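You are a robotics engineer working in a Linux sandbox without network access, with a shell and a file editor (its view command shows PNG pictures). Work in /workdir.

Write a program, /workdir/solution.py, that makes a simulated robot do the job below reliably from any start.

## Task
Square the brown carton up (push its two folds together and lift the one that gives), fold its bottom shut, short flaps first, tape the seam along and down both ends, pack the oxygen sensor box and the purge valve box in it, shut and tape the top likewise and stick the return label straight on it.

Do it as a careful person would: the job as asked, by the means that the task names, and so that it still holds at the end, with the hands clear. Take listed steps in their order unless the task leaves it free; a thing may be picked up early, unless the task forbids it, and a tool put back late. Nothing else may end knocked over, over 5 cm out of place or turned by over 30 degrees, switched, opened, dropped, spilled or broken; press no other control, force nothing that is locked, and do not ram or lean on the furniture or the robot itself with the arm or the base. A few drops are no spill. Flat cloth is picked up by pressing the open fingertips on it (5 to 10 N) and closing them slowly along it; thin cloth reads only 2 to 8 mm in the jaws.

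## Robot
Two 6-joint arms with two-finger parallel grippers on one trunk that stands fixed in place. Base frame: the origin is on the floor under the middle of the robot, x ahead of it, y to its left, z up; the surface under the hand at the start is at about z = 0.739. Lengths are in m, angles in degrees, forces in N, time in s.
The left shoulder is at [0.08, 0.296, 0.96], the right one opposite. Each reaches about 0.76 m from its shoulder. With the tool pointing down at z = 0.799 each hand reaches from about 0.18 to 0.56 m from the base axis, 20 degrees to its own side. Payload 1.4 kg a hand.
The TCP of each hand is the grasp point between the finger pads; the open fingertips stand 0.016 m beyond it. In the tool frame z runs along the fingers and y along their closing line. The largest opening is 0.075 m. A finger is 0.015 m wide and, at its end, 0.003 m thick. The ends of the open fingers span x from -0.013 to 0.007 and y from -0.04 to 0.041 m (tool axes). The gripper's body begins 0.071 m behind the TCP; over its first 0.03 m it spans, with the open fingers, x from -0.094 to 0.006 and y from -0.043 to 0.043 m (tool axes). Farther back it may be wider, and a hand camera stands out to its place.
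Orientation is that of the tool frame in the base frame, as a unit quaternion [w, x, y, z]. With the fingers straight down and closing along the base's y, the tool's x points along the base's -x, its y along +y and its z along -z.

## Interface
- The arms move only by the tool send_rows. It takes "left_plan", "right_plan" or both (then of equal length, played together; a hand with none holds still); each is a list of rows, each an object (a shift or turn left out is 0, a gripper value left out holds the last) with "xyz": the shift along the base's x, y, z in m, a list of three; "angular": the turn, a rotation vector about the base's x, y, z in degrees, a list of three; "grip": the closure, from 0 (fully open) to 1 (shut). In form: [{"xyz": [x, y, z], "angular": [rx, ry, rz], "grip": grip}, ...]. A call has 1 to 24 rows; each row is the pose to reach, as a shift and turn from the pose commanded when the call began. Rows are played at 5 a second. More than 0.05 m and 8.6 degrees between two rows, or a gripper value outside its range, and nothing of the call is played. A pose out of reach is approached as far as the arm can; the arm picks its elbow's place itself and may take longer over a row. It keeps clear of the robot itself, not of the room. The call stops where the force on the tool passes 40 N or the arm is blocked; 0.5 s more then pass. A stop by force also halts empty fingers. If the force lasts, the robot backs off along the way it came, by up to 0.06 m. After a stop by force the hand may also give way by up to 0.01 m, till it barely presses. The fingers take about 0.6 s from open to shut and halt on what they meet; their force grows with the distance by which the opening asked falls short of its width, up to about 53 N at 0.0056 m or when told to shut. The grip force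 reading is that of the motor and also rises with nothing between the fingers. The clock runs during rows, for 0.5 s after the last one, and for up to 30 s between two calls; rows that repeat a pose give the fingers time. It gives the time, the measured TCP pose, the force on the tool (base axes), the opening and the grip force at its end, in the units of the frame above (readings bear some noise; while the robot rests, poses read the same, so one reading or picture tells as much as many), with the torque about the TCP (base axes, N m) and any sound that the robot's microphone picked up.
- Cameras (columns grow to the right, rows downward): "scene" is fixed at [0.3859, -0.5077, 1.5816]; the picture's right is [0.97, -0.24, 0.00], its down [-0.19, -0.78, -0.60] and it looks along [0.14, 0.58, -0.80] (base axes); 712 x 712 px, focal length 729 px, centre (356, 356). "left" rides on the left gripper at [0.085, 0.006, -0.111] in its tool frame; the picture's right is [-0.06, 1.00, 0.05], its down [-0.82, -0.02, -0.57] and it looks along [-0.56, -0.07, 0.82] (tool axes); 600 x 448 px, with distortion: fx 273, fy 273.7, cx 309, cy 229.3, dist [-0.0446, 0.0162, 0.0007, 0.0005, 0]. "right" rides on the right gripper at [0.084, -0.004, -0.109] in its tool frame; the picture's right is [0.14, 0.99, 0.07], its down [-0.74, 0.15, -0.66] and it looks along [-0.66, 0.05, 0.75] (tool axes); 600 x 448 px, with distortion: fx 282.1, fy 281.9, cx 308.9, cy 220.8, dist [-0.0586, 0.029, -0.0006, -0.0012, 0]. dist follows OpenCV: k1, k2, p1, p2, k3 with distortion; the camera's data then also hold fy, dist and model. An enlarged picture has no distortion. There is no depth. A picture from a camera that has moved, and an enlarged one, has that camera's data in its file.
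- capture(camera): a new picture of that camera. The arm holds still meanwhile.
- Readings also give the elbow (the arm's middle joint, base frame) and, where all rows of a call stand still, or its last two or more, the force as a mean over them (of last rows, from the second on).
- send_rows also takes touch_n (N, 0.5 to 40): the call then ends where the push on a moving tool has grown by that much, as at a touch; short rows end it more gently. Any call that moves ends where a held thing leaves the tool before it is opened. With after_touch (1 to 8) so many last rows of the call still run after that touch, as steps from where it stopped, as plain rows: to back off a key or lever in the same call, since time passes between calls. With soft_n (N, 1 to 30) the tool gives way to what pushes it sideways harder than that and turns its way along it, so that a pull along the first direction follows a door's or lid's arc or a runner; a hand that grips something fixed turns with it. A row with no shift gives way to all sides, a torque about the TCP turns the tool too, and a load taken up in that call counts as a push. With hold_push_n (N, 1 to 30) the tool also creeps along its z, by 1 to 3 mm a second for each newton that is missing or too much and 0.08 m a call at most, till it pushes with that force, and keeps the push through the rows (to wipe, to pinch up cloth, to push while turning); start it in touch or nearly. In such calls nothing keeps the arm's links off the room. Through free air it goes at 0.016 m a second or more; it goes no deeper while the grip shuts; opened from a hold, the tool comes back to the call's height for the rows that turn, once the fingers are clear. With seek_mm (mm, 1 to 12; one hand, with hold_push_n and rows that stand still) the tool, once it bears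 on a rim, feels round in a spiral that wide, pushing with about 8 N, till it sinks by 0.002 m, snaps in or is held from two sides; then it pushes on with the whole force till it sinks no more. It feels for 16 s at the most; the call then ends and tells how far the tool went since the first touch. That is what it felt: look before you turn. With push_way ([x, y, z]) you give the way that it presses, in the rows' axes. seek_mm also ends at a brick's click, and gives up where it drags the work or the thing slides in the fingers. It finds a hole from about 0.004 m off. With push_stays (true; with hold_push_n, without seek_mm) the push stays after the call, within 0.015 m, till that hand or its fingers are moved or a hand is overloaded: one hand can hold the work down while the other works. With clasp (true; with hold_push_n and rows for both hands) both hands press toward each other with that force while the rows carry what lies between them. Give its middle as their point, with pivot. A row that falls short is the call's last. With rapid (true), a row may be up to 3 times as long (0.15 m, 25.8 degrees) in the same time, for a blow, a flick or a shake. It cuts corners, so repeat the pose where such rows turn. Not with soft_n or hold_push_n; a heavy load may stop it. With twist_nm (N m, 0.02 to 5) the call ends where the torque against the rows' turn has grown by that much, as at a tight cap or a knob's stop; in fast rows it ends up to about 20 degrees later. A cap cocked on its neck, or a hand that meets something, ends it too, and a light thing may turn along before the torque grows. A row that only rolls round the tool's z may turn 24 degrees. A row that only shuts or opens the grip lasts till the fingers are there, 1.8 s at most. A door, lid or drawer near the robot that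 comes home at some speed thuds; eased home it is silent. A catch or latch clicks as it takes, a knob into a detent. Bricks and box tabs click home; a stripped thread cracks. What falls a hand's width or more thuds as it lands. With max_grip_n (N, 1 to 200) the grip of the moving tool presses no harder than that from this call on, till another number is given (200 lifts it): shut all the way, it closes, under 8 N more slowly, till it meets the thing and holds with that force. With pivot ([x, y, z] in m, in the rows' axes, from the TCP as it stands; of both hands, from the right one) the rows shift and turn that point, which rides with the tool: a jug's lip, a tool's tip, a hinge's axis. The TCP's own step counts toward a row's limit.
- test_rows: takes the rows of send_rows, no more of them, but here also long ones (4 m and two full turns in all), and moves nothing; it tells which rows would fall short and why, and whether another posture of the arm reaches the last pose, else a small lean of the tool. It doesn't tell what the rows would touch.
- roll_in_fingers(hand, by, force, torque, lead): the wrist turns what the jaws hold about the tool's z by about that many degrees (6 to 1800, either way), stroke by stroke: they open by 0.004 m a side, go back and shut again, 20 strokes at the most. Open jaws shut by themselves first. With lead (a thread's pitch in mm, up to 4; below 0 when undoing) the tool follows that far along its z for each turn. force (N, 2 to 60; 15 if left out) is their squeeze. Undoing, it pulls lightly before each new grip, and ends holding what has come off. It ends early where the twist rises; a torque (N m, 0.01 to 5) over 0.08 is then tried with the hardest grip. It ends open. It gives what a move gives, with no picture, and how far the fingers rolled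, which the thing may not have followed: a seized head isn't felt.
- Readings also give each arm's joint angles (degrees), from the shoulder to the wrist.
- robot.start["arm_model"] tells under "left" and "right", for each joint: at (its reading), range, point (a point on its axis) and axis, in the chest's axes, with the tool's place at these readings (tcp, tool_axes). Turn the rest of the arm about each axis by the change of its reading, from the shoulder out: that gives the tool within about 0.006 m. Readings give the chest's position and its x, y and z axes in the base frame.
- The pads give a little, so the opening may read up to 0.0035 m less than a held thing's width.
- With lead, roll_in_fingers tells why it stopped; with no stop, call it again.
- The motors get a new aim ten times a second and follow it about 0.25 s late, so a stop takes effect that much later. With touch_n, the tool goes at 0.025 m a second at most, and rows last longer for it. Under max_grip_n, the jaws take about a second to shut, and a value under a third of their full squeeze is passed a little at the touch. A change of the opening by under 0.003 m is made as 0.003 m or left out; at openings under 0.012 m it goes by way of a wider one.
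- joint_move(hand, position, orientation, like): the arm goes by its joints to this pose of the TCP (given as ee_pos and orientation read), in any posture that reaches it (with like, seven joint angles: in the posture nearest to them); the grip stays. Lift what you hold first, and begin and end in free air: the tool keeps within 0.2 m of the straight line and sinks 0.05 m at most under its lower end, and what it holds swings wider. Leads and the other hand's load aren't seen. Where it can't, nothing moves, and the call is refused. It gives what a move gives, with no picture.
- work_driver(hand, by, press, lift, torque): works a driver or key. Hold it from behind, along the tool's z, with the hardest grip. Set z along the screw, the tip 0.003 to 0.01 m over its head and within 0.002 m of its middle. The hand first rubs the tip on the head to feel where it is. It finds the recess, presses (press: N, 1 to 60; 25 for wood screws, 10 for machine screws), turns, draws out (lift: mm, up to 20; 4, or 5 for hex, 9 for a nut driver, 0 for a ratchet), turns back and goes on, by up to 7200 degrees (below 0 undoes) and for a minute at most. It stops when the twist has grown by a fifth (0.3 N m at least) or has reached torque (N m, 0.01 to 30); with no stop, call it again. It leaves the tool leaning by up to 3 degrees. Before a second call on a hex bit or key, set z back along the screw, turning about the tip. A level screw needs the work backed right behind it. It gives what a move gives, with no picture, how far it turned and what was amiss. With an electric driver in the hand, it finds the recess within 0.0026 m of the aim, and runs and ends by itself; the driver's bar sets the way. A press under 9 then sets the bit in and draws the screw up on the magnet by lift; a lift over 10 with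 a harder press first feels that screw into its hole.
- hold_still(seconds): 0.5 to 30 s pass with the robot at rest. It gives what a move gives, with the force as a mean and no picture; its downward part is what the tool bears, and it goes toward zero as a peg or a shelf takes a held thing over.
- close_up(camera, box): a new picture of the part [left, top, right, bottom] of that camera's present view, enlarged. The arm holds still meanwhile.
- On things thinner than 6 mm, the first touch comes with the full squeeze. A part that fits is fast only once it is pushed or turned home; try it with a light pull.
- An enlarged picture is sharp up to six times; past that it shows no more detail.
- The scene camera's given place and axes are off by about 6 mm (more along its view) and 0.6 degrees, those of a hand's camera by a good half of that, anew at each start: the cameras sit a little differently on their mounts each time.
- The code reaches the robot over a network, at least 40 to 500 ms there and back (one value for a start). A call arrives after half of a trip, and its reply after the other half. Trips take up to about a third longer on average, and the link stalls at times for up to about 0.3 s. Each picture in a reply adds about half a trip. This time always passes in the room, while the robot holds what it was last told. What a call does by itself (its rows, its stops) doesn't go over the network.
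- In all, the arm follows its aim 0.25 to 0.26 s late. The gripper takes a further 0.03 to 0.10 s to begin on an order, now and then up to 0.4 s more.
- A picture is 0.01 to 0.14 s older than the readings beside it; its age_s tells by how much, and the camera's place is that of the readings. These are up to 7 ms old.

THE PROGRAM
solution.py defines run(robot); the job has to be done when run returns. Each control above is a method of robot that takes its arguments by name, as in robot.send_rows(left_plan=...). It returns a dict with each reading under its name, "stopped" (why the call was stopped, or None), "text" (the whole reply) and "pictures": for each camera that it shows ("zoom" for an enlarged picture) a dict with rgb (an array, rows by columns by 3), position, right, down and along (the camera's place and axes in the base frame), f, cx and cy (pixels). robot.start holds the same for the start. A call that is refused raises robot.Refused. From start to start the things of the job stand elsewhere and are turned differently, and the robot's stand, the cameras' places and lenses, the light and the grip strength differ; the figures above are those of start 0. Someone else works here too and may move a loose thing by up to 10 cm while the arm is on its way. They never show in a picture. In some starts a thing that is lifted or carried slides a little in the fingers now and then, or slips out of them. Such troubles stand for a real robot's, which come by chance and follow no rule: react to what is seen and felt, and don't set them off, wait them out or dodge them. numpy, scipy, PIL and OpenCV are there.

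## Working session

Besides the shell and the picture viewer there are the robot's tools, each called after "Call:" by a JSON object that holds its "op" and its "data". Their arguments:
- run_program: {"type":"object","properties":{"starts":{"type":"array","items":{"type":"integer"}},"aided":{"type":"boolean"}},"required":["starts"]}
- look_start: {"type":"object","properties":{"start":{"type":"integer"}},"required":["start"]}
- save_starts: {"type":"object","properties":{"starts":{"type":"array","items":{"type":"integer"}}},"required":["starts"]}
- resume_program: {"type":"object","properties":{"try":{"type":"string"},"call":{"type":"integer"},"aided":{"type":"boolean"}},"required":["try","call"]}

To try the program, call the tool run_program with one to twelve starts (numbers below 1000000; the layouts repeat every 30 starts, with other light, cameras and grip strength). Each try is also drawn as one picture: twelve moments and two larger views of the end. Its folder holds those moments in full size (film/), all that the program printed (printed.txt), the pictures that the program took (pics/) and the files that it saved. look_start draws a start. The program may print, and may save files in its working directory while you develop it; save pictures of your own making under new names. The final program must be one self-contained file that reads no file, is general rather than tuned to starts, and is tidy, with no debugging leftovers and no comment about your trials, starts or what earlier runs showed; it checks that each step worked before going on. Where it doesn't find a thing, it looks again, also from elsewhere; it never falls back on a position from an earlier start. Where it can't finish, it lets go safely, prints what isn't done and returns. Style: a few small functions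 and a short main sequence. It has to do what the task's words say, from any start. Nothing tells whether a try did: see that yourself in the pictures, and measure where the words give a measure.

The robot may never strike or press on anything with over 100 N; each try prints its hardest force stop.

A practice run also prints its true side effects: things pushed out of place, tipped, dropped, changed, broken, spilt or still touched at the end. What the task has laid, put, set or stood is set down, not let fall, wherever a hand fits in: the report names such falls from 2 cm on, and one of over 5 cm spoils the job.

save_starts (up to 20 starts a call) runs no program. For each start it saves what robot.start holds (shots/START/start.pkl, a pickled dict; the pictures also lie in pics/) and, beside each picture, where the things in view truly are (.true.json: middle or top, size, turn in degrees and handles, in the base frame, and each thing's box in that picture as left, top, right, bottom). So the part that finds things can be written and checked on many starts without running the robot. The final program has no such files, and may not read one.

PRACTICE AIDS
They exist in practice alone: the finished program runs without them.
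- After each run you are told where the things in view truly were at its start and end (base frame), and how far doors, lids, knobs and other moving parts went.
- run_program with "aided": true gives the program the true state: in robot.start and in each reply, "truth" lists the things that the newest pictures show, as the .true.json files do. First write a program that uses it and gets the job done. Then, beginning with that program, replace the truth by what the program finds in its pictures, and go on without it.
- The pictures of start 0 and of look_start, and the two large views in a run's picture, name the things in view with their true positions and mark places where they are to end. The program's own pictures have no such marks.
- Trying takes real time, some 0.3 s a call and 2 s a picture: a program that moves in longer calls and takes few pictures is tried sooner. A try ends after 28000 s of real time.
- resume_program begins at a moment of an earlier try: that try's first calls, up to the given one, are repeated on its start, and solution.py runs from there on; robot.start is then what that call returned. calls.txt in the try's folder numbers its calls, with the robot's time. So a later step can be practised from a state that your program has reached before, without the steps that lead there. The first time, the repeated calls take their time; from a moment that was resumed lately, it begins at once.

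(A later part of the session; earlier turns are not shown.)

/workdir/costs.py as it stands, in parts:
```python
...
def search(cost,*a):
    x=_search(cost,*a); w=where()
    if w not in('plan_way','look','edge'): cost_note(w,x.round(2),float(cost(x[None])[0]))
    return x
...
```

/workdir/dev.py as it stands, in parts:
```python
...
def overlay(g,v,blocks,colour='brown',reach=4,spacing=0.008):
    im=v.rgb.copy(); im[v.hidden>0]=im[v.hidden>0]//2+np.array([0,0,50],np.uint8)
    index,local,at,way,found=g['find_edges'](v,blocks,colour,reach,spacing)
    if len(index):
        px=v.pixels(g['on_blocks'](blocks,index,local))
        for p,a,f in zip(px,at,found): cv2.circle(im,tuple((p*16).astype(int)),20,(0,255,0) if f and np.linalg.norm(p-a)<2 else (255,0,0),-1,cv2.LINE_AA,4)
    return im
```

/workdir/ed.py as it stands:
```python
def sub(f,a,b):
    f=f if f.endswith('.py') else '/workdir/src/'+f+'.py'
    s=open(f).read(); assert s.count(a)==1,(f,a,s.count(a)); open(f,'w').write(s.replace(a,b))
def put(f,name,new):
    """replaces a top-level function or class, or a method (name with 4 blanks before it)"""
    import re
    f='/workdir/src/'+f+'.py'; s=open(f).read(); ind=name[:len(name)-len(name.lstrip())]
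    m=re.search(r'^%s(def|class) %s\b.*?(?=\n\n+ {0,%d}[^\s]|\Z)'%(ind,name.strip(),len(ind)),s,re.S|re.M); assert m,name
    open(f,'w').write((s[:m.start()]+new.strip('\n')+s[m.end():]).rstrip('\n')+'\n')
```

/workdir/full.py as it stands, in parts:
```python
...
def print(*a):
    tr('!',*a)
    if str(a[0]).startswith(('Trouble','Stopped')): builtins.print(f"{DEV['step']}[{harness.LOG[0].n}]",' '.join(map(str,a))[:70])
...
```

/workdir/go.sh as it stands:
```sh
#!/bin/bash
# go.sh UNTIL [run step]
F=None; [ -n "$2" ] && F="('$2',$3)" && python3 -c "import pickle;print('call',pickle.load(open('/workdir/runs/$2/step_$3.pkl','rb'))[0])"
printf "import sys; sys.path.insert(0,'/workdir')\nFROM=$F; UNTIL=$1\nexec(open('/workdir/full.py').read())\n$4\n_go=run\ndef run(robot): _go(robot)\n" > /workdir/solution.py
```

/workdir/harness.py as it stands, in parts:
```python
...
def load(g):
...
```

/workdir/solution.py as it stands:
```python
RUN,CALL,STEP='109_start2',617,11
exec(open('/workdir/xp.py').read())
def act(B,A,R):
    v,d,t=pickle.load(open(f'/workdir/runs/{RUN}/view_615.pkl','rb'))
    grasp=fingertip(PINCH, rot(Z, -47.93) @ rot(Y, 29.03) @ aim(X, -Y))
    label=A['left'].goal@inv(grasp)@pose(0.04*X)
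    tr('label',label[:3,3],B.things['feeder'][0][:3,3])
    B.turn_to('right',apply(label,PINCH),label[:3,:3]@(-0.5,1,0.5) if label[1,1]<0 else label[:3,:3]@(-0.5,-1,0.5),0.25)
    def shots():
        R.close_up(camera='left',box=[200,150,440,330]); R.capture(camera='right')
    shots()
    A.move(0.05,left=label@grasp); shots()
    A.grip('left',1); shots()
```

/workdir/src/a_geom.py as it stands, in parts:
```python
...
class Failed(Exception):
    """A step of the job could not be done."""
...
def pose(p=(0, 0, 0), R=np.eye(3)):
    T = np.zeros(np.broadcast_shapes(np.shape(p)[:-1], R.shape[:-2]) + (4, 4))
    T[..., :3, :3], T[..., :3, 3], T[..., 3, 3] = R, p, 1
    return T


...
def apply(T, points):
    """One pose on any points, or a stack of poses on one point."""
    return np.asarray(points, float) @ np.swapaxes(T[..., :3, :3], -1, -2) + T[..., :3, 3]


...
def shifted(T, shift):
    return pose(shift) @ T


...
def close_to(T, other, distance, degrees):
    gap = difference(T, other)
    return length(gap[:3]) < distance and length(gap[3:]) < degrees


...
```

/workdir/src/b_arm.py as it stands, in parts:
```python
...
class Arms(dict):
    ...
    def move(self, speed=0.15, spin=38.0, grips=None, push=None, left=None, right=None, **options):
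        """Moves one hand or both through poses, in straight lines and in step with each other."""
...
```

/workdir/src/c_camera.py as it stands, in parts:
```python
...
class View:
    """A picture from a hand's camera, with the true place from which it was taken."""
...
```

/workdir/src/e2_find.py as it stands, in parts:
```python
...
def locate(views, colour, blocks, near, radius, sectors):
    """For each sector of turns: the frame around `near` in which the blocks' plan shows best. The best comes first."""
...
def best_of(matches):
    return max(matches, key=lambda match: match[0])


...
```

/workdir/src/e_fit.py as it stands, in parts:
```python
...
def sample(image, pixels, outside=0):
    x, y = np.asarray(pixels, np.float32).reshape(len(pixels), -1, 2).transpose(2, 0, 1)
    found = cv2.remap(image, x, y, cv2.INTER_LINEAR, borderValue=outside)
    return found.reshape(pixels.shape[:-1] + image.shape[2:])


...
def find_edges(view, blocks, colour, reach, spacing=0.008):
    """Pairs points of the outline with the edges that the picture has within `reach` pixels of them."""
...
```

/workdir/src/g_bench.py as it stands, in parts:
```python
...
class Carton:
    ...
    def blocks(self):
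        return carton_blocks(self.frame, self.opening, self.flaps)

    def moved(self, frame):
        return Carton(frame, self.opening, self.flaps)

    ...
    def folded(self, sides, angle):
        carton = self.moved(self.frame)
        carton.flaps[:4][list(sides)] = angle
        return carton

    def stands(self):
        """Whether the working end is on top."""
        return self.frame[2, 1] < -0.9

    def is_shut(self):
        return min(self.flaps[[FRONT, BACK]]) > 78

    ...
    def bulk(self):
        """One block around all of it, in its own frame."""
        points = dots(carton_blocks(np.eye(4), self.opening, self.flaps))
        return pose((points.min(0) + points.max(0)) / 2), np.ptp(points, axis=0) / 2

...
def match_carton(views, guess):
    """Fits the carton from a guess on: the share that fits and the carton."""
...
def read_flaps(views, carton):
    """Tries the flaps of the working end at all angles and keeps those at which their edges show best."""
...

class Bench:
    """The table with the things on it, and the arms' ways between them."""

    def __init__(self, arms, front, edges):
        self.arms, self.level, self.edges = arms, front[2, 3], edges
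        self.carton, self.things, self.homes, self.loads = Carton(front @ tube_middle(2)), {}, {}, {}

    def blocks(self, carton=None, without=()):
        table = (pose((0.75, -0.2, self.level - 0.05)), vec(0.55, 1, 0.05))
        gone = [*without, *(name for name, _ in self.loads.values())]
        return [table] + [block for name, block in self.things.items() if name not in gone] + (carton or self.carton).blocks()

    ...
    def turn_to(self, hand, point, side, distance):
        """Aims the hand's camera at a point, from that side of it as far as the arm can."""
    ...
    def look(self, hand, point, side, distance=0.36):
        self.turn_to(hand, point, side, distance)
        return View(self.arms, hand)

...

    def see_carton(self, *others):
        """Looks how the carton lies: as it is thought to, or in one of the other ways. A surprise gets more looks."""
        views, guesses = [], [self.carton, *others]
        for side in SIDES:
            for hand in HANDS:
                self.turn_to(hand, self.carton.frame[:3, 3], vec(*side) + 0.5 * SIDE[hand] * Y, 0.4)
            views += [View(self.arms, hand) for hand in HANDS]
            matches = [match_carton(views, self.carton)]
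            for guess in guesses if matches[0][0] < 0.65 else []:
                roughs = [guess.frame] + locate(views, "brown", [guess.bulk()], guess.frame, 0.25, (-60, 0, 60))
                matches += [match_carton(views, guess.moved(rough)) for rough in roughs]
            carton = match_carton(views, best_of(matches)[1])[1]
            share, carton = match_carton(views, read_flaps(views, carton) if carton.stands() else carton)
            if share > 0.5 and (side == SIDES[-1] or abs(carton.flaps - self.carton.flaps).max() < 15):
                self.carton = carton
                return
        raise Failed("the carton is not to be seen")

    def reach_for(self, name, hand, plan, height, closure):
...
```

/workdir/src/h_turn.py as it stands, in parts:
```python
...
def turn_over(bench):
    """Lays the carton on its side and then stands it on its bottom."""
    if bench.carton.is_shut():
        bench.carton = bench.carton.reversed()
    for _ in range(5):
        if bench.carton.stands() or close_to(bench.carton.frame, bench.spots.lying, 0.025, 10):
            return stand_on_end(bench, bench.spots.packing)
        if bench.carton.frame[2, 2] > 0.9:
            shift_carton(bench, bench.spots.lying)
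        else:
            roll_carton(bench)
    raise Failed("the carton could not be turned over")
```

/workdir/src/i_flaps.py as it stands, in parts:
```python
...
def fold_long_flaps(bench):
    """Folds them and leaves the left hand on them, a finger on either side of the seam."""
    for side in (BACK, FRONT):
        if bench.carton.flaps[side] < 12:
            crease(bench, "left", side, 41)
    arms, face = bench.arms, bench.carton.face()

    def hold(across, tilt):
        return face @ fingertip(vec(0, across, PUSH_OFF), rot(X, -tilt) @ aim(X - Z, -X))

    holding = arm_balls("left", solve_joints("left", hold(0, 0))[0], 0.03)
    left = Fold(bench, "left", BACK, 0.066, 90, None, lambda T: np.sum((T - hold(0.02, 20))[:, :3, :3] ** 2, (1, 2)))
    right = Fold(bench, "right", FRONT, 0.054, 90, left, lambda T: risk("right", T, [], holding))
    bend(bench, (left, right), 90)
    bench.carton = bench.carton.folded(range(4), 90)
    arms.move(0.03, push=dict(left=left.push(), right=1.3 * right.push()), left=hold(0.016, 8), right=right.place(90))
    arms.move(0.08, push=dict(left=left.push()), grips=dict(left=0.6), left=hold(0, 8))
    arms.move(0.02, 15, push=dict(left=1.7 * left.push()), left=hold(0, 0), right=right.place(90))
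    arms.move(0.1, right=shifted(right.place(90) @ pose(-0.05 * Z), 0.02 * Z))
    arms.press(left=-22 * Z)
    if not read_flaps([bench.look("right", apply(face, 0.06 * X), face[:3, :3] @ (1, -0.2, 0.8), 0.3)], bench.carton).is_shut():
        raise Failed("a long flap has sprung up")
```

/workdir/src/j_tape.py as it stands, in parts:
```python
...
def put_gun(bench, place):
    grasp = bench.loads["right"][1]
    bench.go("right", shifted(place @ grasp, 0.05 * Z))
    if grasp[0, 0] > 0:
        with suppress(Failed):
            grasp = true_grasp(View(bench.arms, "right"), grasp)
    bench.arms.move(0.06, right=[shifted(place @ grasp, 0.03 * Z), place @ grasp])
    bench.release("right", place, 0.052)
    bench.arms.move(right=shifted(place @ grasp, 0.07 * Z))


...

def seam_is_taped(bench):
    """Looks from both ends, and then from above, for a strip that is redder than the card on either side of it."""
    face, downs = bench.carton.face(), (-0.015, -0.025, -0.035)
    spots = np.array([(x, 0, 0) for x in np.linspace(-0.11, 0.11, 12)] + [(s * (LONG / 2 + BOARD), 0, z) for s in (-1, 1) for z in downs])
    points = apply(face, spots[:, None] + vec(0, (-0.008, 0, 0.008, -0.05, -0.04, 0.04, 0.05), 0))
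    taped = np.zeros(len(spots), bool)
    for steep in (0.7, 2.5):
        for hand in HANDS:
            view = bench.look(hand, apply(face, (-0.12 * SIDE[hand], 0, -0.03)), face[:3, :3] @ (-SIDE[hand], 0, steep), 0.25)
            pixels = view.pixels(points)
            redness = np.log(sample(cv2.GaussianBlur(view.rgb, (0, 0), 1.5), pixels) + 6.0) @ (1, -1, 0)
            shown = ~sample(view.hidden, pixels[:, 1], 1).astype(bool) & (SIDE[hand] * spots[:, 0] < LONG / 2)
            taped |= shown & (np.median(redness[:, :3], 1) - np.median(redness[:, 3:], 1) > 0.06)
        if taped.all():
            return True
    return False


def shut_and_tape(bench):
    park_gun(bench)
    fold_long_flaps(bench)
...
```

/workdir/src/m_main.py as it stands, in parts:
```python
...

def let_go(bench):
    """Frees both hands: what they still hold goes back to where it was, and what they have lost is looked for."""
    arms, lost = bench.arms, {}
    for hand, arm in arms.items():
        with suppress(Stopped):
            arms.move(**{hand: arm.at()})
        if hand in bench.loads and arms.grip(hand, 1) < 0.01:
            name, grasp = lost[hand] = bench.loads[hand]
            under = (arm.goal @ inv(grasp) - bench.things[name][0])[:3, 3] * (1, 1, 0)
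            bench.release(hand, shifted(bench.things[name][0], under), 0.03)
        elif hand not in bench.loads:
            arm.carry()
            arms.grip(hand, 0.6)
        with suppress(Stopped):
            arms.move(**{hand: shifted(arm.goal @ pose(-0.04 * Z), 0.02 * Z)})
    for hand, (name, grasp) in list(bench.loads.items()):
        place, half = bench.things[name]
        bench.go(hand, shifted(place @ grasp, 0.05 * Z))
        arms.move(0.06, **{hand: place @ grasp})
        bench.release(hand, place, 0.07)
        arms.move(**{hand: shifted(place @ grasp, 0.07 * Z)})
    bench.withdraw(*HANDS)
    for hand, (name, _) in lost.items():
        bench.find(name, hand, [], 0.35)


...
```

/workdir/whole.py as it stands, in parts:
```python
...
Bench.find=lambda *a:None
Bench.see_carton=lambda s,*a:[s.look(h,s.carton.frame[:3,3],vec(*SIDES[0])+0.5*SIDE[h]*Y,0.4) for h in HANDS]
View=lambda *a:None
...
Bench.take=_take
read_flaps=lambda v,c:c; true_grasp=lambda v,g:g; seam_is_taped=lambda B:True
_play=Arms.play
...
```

View /workdir/tmp/s.png

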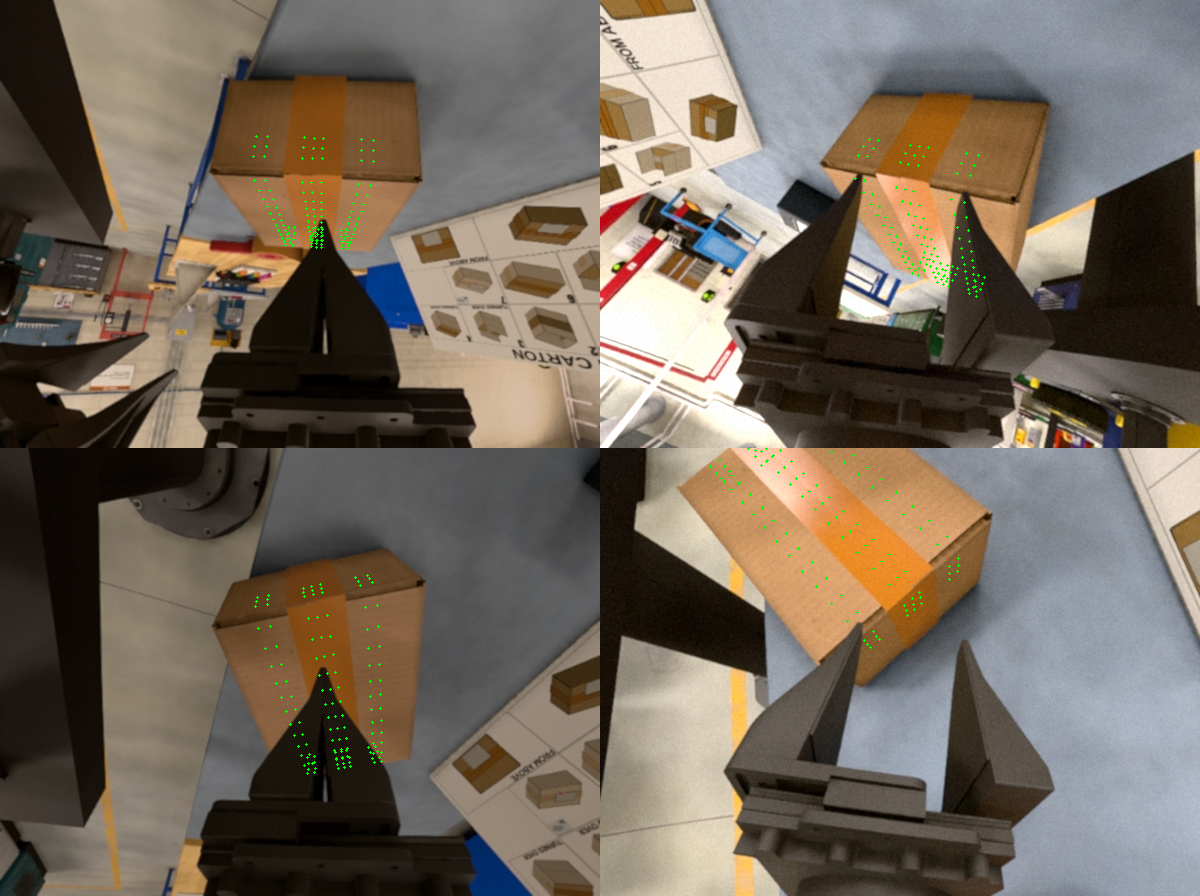

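```bash
cd /workdir && python3 - <<'E'
from ed import *
put('j_tape','seam_is_taped','''
def seam_is_taped(bench):
    """Looks from both ends, and then from above, for a strip that is redder than the card beside it, or shines."""
    face, downs = bench.carton.face(), (-0.015, -0.025, -0.035)
    spots = np.array([(x, 0, 0) for x in np.linspace(-0.11, 0.11, 12)]
                     + [(end * (LONG / 2 + BOARD), 0, z) for end in (-1, 1) for z in downs])
    points = apply(face, spots[:, None] + vec(0, (-0.008, 0, 0.008, -0.05, -0.04, 0.04, 0.05), 0))
    taped = np.zeros(len(spots), bool)
    for along, steep in ((0.12, 0.7), (0, 2.5)):
        for hand, side in SIDE.items():
            view = bench.look(hand, apply(face, (-along * side, 0, -0.03)), face[:3, :3] @ (-side, 0, steep), 0.25)
            pixels = view.pixels(points)
            tones = np.log(sample(cv2.GaussianBlur(view.rgb, (0, 0), 1.5), pixels) + 6.0)
            red, green, blue = (np.median(tones[:, :3], 1) - np.median(tones[:, 3:], 1)).T
            shown = (sample(view.hidden, pixels[:, 1], 1) == 0) & (side * spots[:, 0] < LONG / 2)
            taped |= shown & ((red - green > 0.06) | (blue > 0.15))
        if taped.all():
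            return True
    return False
''')
E
grep '^\(9\|10\)\[' runs/109_start1/trace.txt | awk -F'[][]' '($2>=500 && $2<=556)' | sed 's/<shut_and_tape:[0-9]*//;s/<fold_long_flaps:[0-9]*//' | grep -v "turn_to" | cut -c1-140
```

```text
10[501] seen 0.60 off -1 1 0, 0 0 0 op 92 fl 1 93 19 97 / 90 fl 0 96 20 88
10[501] cost plan_crease [ 0.43 -0.91 -0.01] 0.74
10[502] . go:132<withdraw:143 off -1 1 0, 0 0 0 op 92 fl 1 93 19 97 | -1 0 -2 F 1 -3 2 ; -1 0 1 F 2 -1 1 
10[503] . go:132<crease:30 off -1 1 0, 0 0 0 op 92 fl 1 93 19 97 | -1 -1 2 F -4 7 -3 ; -1 -2 1 F 0 0 0 
10[504] . crease:31 off -1 1 0, 0 0 0 op 92 fl 1 93 19 97 | -2 -1 -1 F 3 -5 1 ; -1 -2 1 F 1 -1 0 
10[505] . crease:32 off -1 1 0, 0 0 0 op 92 fl 0 93 19 97 | -1 0 -1 F 1 -2 0 ; -1 -2 1 F 1 -1 0 
10[506] . crease:34 off -1 1 0, 0 0 0 op 92 fl 1 93 19 97 | -2 -2 -1 F 4 -6 1 ; -1 -2 1 F 0 1 0 
10[507] . crease:35 off 4 9 0, 0 0 1 op 92 fl 40 93 19 97 | 2 2 0 F -3 2 4 ; -1 -2 1 F 0 1 -1 
10[508] . crease:38 off 4 9 0, 0 0 1 op 92 fl 40 93 19 97 | 2 2 0 F -4 1 4 ; -1 -2 1 F 0 0 0 
10[509] . crease:40 off 4 9 0, 0 0 1 op 92 fl 20 93 19 97 | 4 2 0 F 6 -3 1 ; -1 -2 1 F 1 0 0 
10[510] . crease:41 off 4 9 0, 0 0 1 op 92 fl 20 93 19 97 | 1 1 -2 F 4 -2 0 ; -1 -2 1 F 0 0 0 
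10[511] . crease:42 off 4 9 0, 0 0 1 op 92 fl 20 93 19 97 | 0 -1 0 F -5 3 -2 ; -1 -2 1 F 2 0 -1 
10[515] seen 0.65 off -1 1 0, 0 0 0 op 92 fl 20 93 19 97 / 91 fl 16 96 20 84
10[516] . go:132<bend:89 off -1 1 0, 0 0 0 op 92 fl 20 93 19 97 | 0 1 2 F -6 1 0 ; -2 0 0 F 1 1 0 
10[517] . go:132<bend:89 off -1 1 0, 0 0 0 op 92 fl 20 93 19 97 | 0 1 2 F -3 1 -1 ; 1 -1 -1 F 3 -1 0 
10[518] . bend:90 off -1 1 0, 0 0 0 op 92 fl 20 93 19 97 | 1 1 -1 F 4 -1 -1 ; -1 -1 0 F -2 -1 0 
10[519] . bend:95 off -1 1 0, 0 0 0 op 92 fl 20 93 19 97 | 0 1 0 F 4 -2 0 ; 5 -1 3 F -3 -1 -1 
10[520] . bend:95 off -1 1 0, 0 0 0 op 92 fl 27 93 34 97 | -5 -1 -6 F 8 1 1 ; 8 -2 2 F -4 0 1 
10[521] . bend:95 off -1 1 0, 0 0 0 op 92 fl 28 93 34 97 | -5 0 -6 F 6 1 1 ; 9 -2 2 F -2 -2 1 
10[522] . bend:95 off -1 0 0, 0 0 0 op 92 fl 28 93 32 97 | -4 1 -5 F 8 -2 1 ; 9 -2 2 F -3 -2 1 
10[523] . bend:95 off -1 1 0, 0 0 0 op 92 fl 32 93 34 97 | 1 3 -2 F 6 2 3 ; 7 -3 3 F -4 -3 1 
10[524] . bend:95 off -1 1 0, 0 0 0 op 92 fl 39 93 39 97 | 7 4 -1 F 6 1 3 ; 6 -4 3 F -5 -4 2 
10[525] . bend:95 off -1 1 0, 0 0 0 op 92 fl 46 93 43 97 | 13 6 1 F 8 1 3 ; 6 -4 4 F -3 -4 6 
10[526] . bend:95 off -1 1 0, 0 0 0 op 92 fl 47 93 49 97 | 8 5 -3 F 6 2 5 ; 6 -4 4 F -3 -3 5 
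10[527] . bend:95 off -1 1 0, 0 0 0 op 92 fl 54 93 60 97 | 7 5 -3 F 5 2 6 ; 6 -4 5 F -5 -3 7 
10[528] . bend:95 off -1 1 0, 0 0 0 op 92 fl 63 93 69 97 | 7 5 -3 F 1 1 8 ; 7 -4 5 F -2 -2 5 
10[529] . bend:95 off -1 1 0, 0 0 0 op 92 fl 73 93 84 97 | -2 3 -5 F 1 1 6 ; 6 -3 3 F 0 -2 7 
10[530] . bend:95 off -1 1 0, 0 0 0 op 92 fl 88 93 90 97 | -3 4 -3 F 1 0 6 ; 2 -4 -2 F 1 -1 7 
10[531] . fold_long_flaps:137 off -1 1 0, 0 0 0 op 92 fl 90 93 90 97 | -3 1 -3 F 2 -1 6 ; 1 -4 -4 F 3 0 8 
10[532] . fold_long_flaps:138 off -1 1 0, 0 0 0 op 92 fl 90 93 90 97 | -2 2 -1 F 0 -1 6 ; 2 -4 -4 F 2 0 8 
10[533] . fold_long_flaps:139 off -1 1 0, 0 0 0 op 92 fl 90 93 90 97 | -3 0 -3 F 3 -2 8 ; 0 -2 -3 F 1 0 1 
10[534] . fold_long_flaps:140 off -1 1 0, 0 0 0 op 92 fl 90 93 90 97 | -3 0 -3 F 2 -2 9 ; 0 1 0 F 2 2 -1 
10[535] . fold_long_flaps:141 off -1 1 0, 0 0 0 op 92 fl 90 93 90 97 | -6 2 -7 F 0 -1 21 ; 1 1 0 F 2 0 0 
10[538] ! Trouble: a long flap has sprung up
10[539] . let_go:25 off -1 1 0, 0 0 0 op 92 fl 90 93 90 97 | 4 0 5 F -1 3 4 ; -2 -1 1 F -3 0 -2 
10[540] . let_go:32 off -1 1 0, 0 0 0 op 92 fl 90 93 90 97 | 4 0 5 F -1 2 3 ; -2 -1 1 F -3 1 -1 
10[541] . let_go:34 off -1 1 0, 0 0 0 op 92 fl 56 93 54 97 | -1 -2 1 F 1 -3 0 ; -2 -1 1 F -3 1 -1 
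10[542] . let_go:25 off -1 1 0, 0 0 0 op 92 fl 56 93 54 97 | -1 -2 1 F 2 -3 0 ; -1 0 1 F 4 0 1 
10[543] . let_go:32 off -1 1 0, 0 0 0 op 92 fl 56 93 54 97 | -1 -2 1 F 3 -3 0 ; -3 -1 0 F 3 1 1 
10[544] . let_go:34 off -1 1 0, 0 0 0 op 92 fl 56 93 54 97 | -1 -2 1 F 2 -3 -1 ; -2 0 1 F -3 2 -4 
10[545] . go:132<withdraw:143 off 16 45 0, 0 0 -5 op 92 fl 53 93 46 97 | 0 2 0 F -1 0 -3 ; -2 0 1 F -2 0 -2 
10[546] . go:132<withdraw:143 off 16 45 0, 0 0 -5 op 92 fl 53 93 46 97 | 0 2 0 F 0 0 -2 ; 0 2 1 F 2 -1 2 
10[547] . go:132<withdraw:143 off 16 45 0, 0 0 -5 op 92 fl 53 93 46 97 | 0 2 0 F 0 0 0 ; -1 0 1 F 2 0 0 
10[552] seen 0.62 off -2 4 0, 0 0 0 op 88 fl 90 90 90 90 / 91 fl 90 90 90 90
10[552] cost Fold left 0/5 spare -26 fing-table -30 fing-things -1 upper-trunk -73 56.88
10[552] cost Fold right 0/5 spare 9 fing-table -27 wrist-things -31 35.57
10[552] cost way<bend left 20/21  spare 22 body-things -19 fore-arm 8 4.74
10[553] . go:132<bend:89 off -2 4 0, 0 0 0 op 88 fl 90 90 90 90 | -38 35 649 F -1 -1 3 ; 0 0 0 F 0 0 1 
10[554] ! [554] left hand out of reach, approached as far as the arm can row 15 (row 15: the arm would meet the other arm; short by 0.018 m 
10[554] . go:132<bend:89 off -2 3 0, 0 0 0 op 88 fl 90 90 90 90 | 74 -25 238 F -1 2 1 ; 0 0 0 F 1 0 1 
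10[554] ! Trouble: out of reach
10[555] ! [555] left hand out of reach, approached as far as the arm can row 1 (row 1: the arm would meet the other arm; short by 0.006 m an
10[555] . let_go:25 off -2 3 0, 0 0 0 op 88 fl 90 90 90 90 | 0 0 0 F 1 -1 2 ; 0 0 0 F 1 -1 1 
10[556] . let_go:32 off -2 3 0, 0 0 0 op 88 fl 90 90 90 90 | -1 2 -3 F -1 2 2 ; 0 0 0 F 0 -2 1 
```

```bash
cd /workdir && cat > tmp/vw.py <<'E'
import sys,pickle,json,glob; sys.path.insert(0,'/workdir')
import harness,dev; harness.load(globals())
def view(run,n):
    d,B,t=pickle.load(open(f'/workdir/runs/{run}/view_{n}.pkl','rb')); v=View.__new__(View); v.__dict__.update(d); v.maps={}; v.tones=np.log(cv2.GaussianBlur(v.rgb,(0,0),0.7).astype(np.float32)+60)
    return v,Carton(**B['carton']),B,t
def show(ims,cols=2): cv2.imwrite('/workdir/tmp/s.png',np.vstack([np.hstack(ims[i:i+cols]) for i in range(0,len(ims),cols)])[:,:,::-1])
E
cat > tmp/t.py <<'E'
exec(open('/workdir/tmp/vw.py').read())
v,c,B,t=view('109_start1',538); r=read_flaps([v],c); print(r.flaps)
show([dev.overlay(globals(),v,c.blocks(),reach=3),dev.overlay(globals(),v,r.blocks(),reach=3)])
E
python3 tmp/t.py
```

```text
[16. 90. 90. 90. 90. 90. 90. 90.]
```

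View /workdir/tmp/s.png

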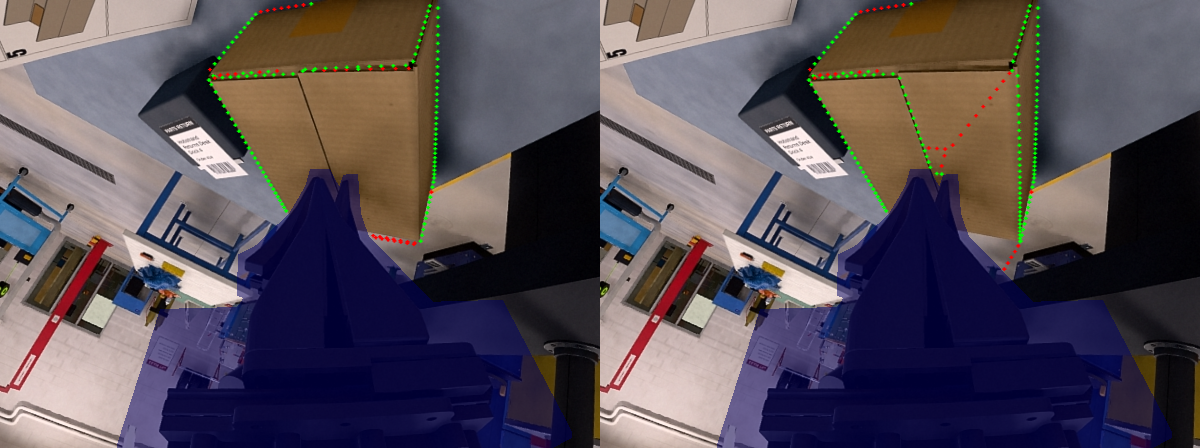

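```bash
cd /workdir && grep -n "def on_blocks" -A4 src/e_fit.py | cut -d- -f2-; grep -n "def outline" -A24 src/e_fit.py | cut -d- -f2-; cat > tmp/t.py <<'E'
exec(open('/workdir/tmp/vw.py').read())
import re
def shares(v,c,side):
    out=[]
    for angle in range(30,72,3):
        blocks=c.folded([side],angle).blocks(); index,local,at,way,found=find_edges(v,blocks,'brown',3)
        own=(index==3*side+1)&(local[:,1]<0.7)
        out.append(found[own].sum()/(own.sum()+3))
    return out
for run in sorted(glob.glob('runs/109_start*')):
    L=open(run+'/trace.txt').read().split('\n'); ns=sorted(int(re.search(r'view_(\d+)',f)[1]) for f in glob.glob(run+'/view_*'))
    for l in L:
        if 'fold_long_flaps:141<' in l:
            n=int(re.search(r'\[(\d+)',l)[1]); n=min(k for k in ns if k>n); v,c,B,t=view(run[5:],n)
            print(run[9:],n,['%.2f'%max(shares(v,c,s)) for s in(0,2)],end=' ; ')
for n in (548,549,550):
    try: v,c,B,t=view('109_start1',n)
    except: continue
    c=c.moved(pose(c.frame[:3,3]+(0.016,0.045,0),rot(Z,-5)@c.frame[:3,:3])); print('\nup',n,[np.round(shares(v,c,s),1) for s in(0,2)])
E
python3 tmp/t.py
```

```text
79:def on_blocks(blocks, index, local):
    frames, halves = (np.array(parts)[index] for parts in zip(*blocks))
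    return np.einsum("nij,nj->ni", frames[:, :3, :3], local * halves) + frames[:, :3, 3]


50:def outline(view, blocks, spacing):
    """Points on the blocks' outlines that the view shows: block, place on it, outward way in the picture, and
    whether something other than the blocks lies behind."""
    found = []
    for k, (T, half) in enumerate(blocks):
        eye = apply(inv(T), view.origin)
        for a, b, c in ((0, 1, 2), (1, 2, 0), (2, 0, 1)):
            count = int(2 * half[a] / spacing)
            for sb, sc in ((1, 1), (1, -1), (-1, 1), (-1, -1)):
                if count and (sb * eye[b] > half[b]) != (sc * eye[c] > half[c]):
                    out = sb * np.eye(3)[b] + sc * np.eye(3)[c]
                    found += [np.r_[k, out + np.eye(3)[a] * ((2 * i + 1) / count - 1), T[:3, a], T[:3, :3] @ out]
                              for i in range(count)]
    found = np.array(found)
    index, local, along, out = found[:, 0].astype(int), found[:, 1:4], found[:, 4:7], found[:, 7:]
    sight = on_blocks(blocks, index, local) - view.origin
    across = np.cross(sight, along)
    across *= (np.sign(np.sum(across * out, 1)) * np.linalg.norm(sight, axis=1) / np.linalg.norm(across, axis=1))[:, None]
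    (inner, inner_face), (outer, outer_face) = (first_hits(blocks, view.origin, sight + s * across) for s in (-0.003, 0.01))
    pixels = view.pixels(view.origin + sight)
    normals = view.pixels(view.origin + sight + 0.003 * across) - pixels
    tangents = view.pixels(view.origin + sight + 0.001 * along) - pixels + 1e-9
    sideways = tangents[:, ::-1] * (1, -1) / np.linalg.norm(tangents, axis=1, keepdims=True)
    sideways *= np.sign(np.sum(sideways * normals, 1))[:, None]
    shown = (first_hits(blocks, view.origin, sight)[0] > 0.995) & (outer > 0.97)
start0 215 ['0.14', '0.09'] ; start0 503 ['0.11', '0.44'] ; start0 598 ['0.11', '0.32'] ; start0 682 ['0.11', '0.35'] ; start1 228 ['0.05', '0.15'] ; start1 538 ['0.07', '0.08'] ; start1 599 ['0.20', '0.16'] ; start12 214 ['0.06', '0.65'] ; start12 499 ['0.22', '0.14'] ; start2 237 ['0.05', '0.05'] ; start2 561 ['0.24', '0.00'] ; start6 287 ['0.24', '0.22'] ; start6 577 ['0.19', '0.00'] ; 
```

```bash
cd /workdir && python3 - <<'E'
from ed import *
sub('g_bench','''class Bench:''','''def flap_is_up(view, carton, side):
    """Whether the edges of a flap that should be shut show at an angle to which it would spring."""
    for angle in range(30, 72, 3):
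        index, local, _, _, found = find_edges(view, carton.folded([side], angle).blocks(), "brown", 3)
        own = found[(index == 3 * side + 1) & (local[:, 1] < 0.7)]
        if own.sum() > 0.75 * (len(own) + 3):
            return True
    return False


def find_carton(views, guess):
    """Fits the carton where it is guessed to be, or else round about, and reads its flaps."""
    matches = [match_carton(views, guess)]
    if matches[0][0] < 0.65:
        roughs = locate(views, "brown", [guess.bulk()], guess.frame, 0.25, (-60, 0, 60))
        matches += [match_carton(views, guess.moved(rough)) for rough in roughs]
    carton = match_carton(views, best_of(matches)[1])[1]
    return match_carton(views, read_flaps(views, carton) if carton.stands() else carton)


class Bench:''')
put('g_bench','    see_carton','''
    def see_carton(self, *others):
        """Looks how the carton lies: as it is thought to, or in one of the other ways. A surprise gets more looks."""
        views, likeliest = [], self.carton
        for side in SIDES:
            for hand in HANDS:
                self.turn_to(hand, likeliest.frame[:3, 3], vec(*side) + 0.5 * SIDE[hand] * Y, 0.4)
            views += [View(self.arms, hand) for hand in HANDS]
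            share, likeliest = find_carton(views, self.carton)
            if others and share < 0.65:
                rival = best_of([find_carton(views, other) for other in others])
                share, likeliest = rival if rival[0] > share + 0.06 else (share, likeliest)
            expected = close_to(likeliest.frame, self.carton.frame, 0.06, 25) and abs(likeliest.flaps - self.carton.flaps).max() < 15
            if share > 0.5 and (expected or side == SIDES[-1]):
                self.carton = likeliest
                return
        raise Failed("the carton is not to be seen")
''')
sub('i_flaps','''    if not read_flaps([bench.look("right", apply(face, 0.06 * X), face[:3, :3] @ (1, -0.2, 0.8), 0.3)], bench.carton).is_shut():
''','''    view = bench.look("right", apply(face, 0.06 * X), face[:3, :3] @ (1, -0.2, 0.8), 0.3)
    if flap_is_up(view, bench.carton, FRONT) or flap_is_up(view, bench.carton, BACK):
''')
sub('m_main','''            arms.move(**{hand: shifted(arm.goal @ pose(-0.04 * Z), 0.02 * Z)})''','''            arms.move(**{hand: [shifted(arm.goal @ pose(-0.04 * Z), height * Z) for height in (0.01, 0.08)]})''')
sub('m_main','''    let_go(bench)
    raise Failed("a step''','''    with suppress(Failed):
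        let_go(bench)
    raise Failed("a step''')
sub('h_turn','for _ in range(5):','for _ in range(7):')
E
(python3 whole.py 13 0 2 4 7 9 11 15 18 > tmp/w1.txt 2>&1 & python3 whole.py 13 1 3 5 8 10 14 16 > tmp/w2.txt 2>&1; wait); cat tmp/w1.txt tmp/w2.txt | cut -c1-150 | head -70
```

```text
Traceback (most recent call last):
  File "/workdir/whole.py", line 41, in <module>
    try: step(B)
         ~~~~^^^
  File "/workdir/src/j_tape.py", line 174, in shut_and_tape
    fold_long_flaps(bench)
    ~~~~~~~~~~~~~~~^^^^^^^
  File "/workdir/src/i_flaps.py", line 143, in fold_long_flaps
    if flap_is_up(view, bench.carton, FRONT) or flap_is_up(view, bench.carton, BACK):
       ~~~~~~~~~~^^^^^^^^^^^^^^^^^^^^^^^^^^^
  File "/workdir/src/g_bench.py", line 108, in flap_is_up
    index, local, _, _, found = find_edges(view, carton.folded([side], angle).blocks(), "brown", 3)
                                ~~~~~~~~~~^^^^^^^^^^^^^^^^^^^^^^^^^^^^^^^^^^^^^^^^^^^^^^^^^^^^^^^^^
  File "/workdir/src/e_fit.py", line 86, in find_edges
    index, local, pixels, sideways, alone = outline(view, blocks, spacing)
                                            ~~~~~~~^^^^^^^^^^^^^^^^^^^^^^^
  File "/workdir/src/e_fit.py", line 55, in outline
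    eye = apply(inv(T), view.origin)
                        ^^^^^^^^^^^
AttributeError: 'NoneType' object has no attribute 'origin'
Traceback (most recent call last):
  File "/workdir/whole.py", line 41, in <module>
    try: step(B)
         ~~~~^^^
  File "/workdir/src/j_tape.py", line 174, in shut_and_tape
    fold_long_flaps(bench)
    ~~~~~~~~~~~~~~~^^^^^^^
  File "/workdir/src/i_flaps.py", line 143, in fold_long_flaps
    if flap_is_up(view, bench.carton, FRONT) or flap_is_up(view, bench.carton, BACK):
       ~~~~~~~~~~^^^^^^^^^^^^^^^^^^^^^^^^^^^
  File "/workdir/src/g_bench.py", line 108, in flap_is_up
    index, local, _, _, found = find_edges(view, carton.folded([side], angle).blocks(), "brown", 3)
                                ~~~~~~~~~~^^^^^^^^^^^^^^^^^^^^^^^^^^^^^^^^^^^^^^^^^^^^^^^^^^^^^^^^^
  File "/workdir/src/e_fit.py", line 86, in find_edges
    index, local, pixels, sideways, alone = outline(view, blocks, spacing)
                                            ~~~~~~~^^^^^^^^^^^^^^^^^^^^^^^
  File "/workdir/src/e_fit.py", line 55, in outline
    eye = apply(inv(T), view.origin)
                        ^^^^^^^^^^^
AttributeError: 'NoneType' object has no attribute 'origin'
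```

```bash
cd /workdir && grep -n "read_flaps" whole.py | cut -c1-200; sed -i 's/read_flaps=/flap_is_up=lambda *a:False; read_flaps=/' whole.py; cat > dry.sh <<'E'
(python3 whole.py 13 0 2 4 7 9 11 15 18 > tmp/w1.txt 2>&1 & python3 whole.py 13 1 3 5 8 10 14 16 > tmp/w2.txt 2>&1; wait); cat tmp/w1.txt tmp/w2.txt | cut -c1-150 | head -${1:-50}
E
chmod +x dry.sh; ./dry.sh
```

```text
15:read_flaps=lambda v,c:c; true_grasp=lambda v,g:g; seam_is_taped=lambda B:True
0 #0 #1 #2 #3 #4 #5 #6 #7 #8 #9 #10 #11 #12 28s 448 calls
2 #0 #1; way<reach_for right 18/19 spare 1 1.4 #2 #3 #4 #5 #6 #7 #8 #9 #10 #11 #12 30s 450 calls
4 #0 #1 #2 #3 #4 #5 #6 #7 #8 #9 #10 #11 #12 28s 449 calls
7 #0 #1 #2 #3 #4 #5 #6 #7; plan_box_grasp [-0.63 8.31 9.71 0.13 0.34] 2.5 #8 #9 #10 #11 #12 29s 460 calls
9 choose_spot 1.3 #0 #1 #2 #3 #4 #5 #6 #7 #8 #9; Fold left 8/9 spare 58 fing-things 0 1.1 #10 #11 #12 31s 465 calls
11 choose_spot 1.4; choose_spot 1.1; choose_spot 9.1; choose_spot 1.7 #0; free_place 4.5 #1 #2 #3 #4; plan_crease [ 0.49 -1.  -0.03] 1.5 #5 #6 #7; pla
15 #0 #1 #2 #3 #4 #5 #6 #7 #8 #9 #10 #11 #12 29s 453 calls
18 #0 #1 #2 #3 #4 #5 #6 #7 #8 #9 #10 #11 #12 29s 445 calls
1 choose_spot 8.7 #0 #1 #2 #3 #4 #5 #6 #7 #8 #9 #10 #11 #12 31s 468 calls
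3 choose_spot 3.4 #0 #1 #2 #3 #4 #5 #6 #7 #8 #9 #10 #11 #12 30s 452 calls
5 #0 #1 #2 #3 #4 #5 #6 #7 #8 #9 #10 #11 #12 29s 451 calls
8 choose_spot 2.6 #0 #1; way<reach_for right 18/19 spare 1 1.4; way<put_gun right 0/8 spare 2 1.2 #2 #3 #4 #5 #6 #7 #8 #9 #10 #11 #12 32s 460 calls
10 choose_spot 1.9 #0 #1 #2 #3 #4 #5 #6 #7 #8 #9 #10 #11 #12 28s 461 calls
14 choose_spot 3.3 #0 #1; way<reach_for right 18/19 spare 1 1.4; way<put_gun right 0/8 spare 2 1.2 #2 #3 #4 #5 #6 #7 #8 #9; Fold left 8/9 spare 58 fin
16 #0 #1 #2 #3 #4; plan_crease [-0.47 0.57 0.02] 1.7 #5 #6 #7 #8 #9 #10 #11 #12 29s 450 calls
```

```bash
cd /workdir && ./go.sh 13; cat tr.sh
```

```text
#!/bin/bash
# tr.sh run [from to]: events of a run, or its calls from..to
f=$(ls -d /workdir/runs/$1*/ | tail -1)trace.txt; [ -d /workdir/runs/$1 ] && f=/workdir/runs/$1/trace.txt
if [ -z "$2" ]; then grep -v '\] \. \|Done:' $f | cut -c1-150; else awk -F'[][]' -v a=$2 -v b=$3 '$2>=a && $2<=b' $f | sed -E 's/^[0-9]+\[([0-9]+)\] (\. )?/\1 /; s/<[a-z_]+:/</' | cut -c1-170; fi
```

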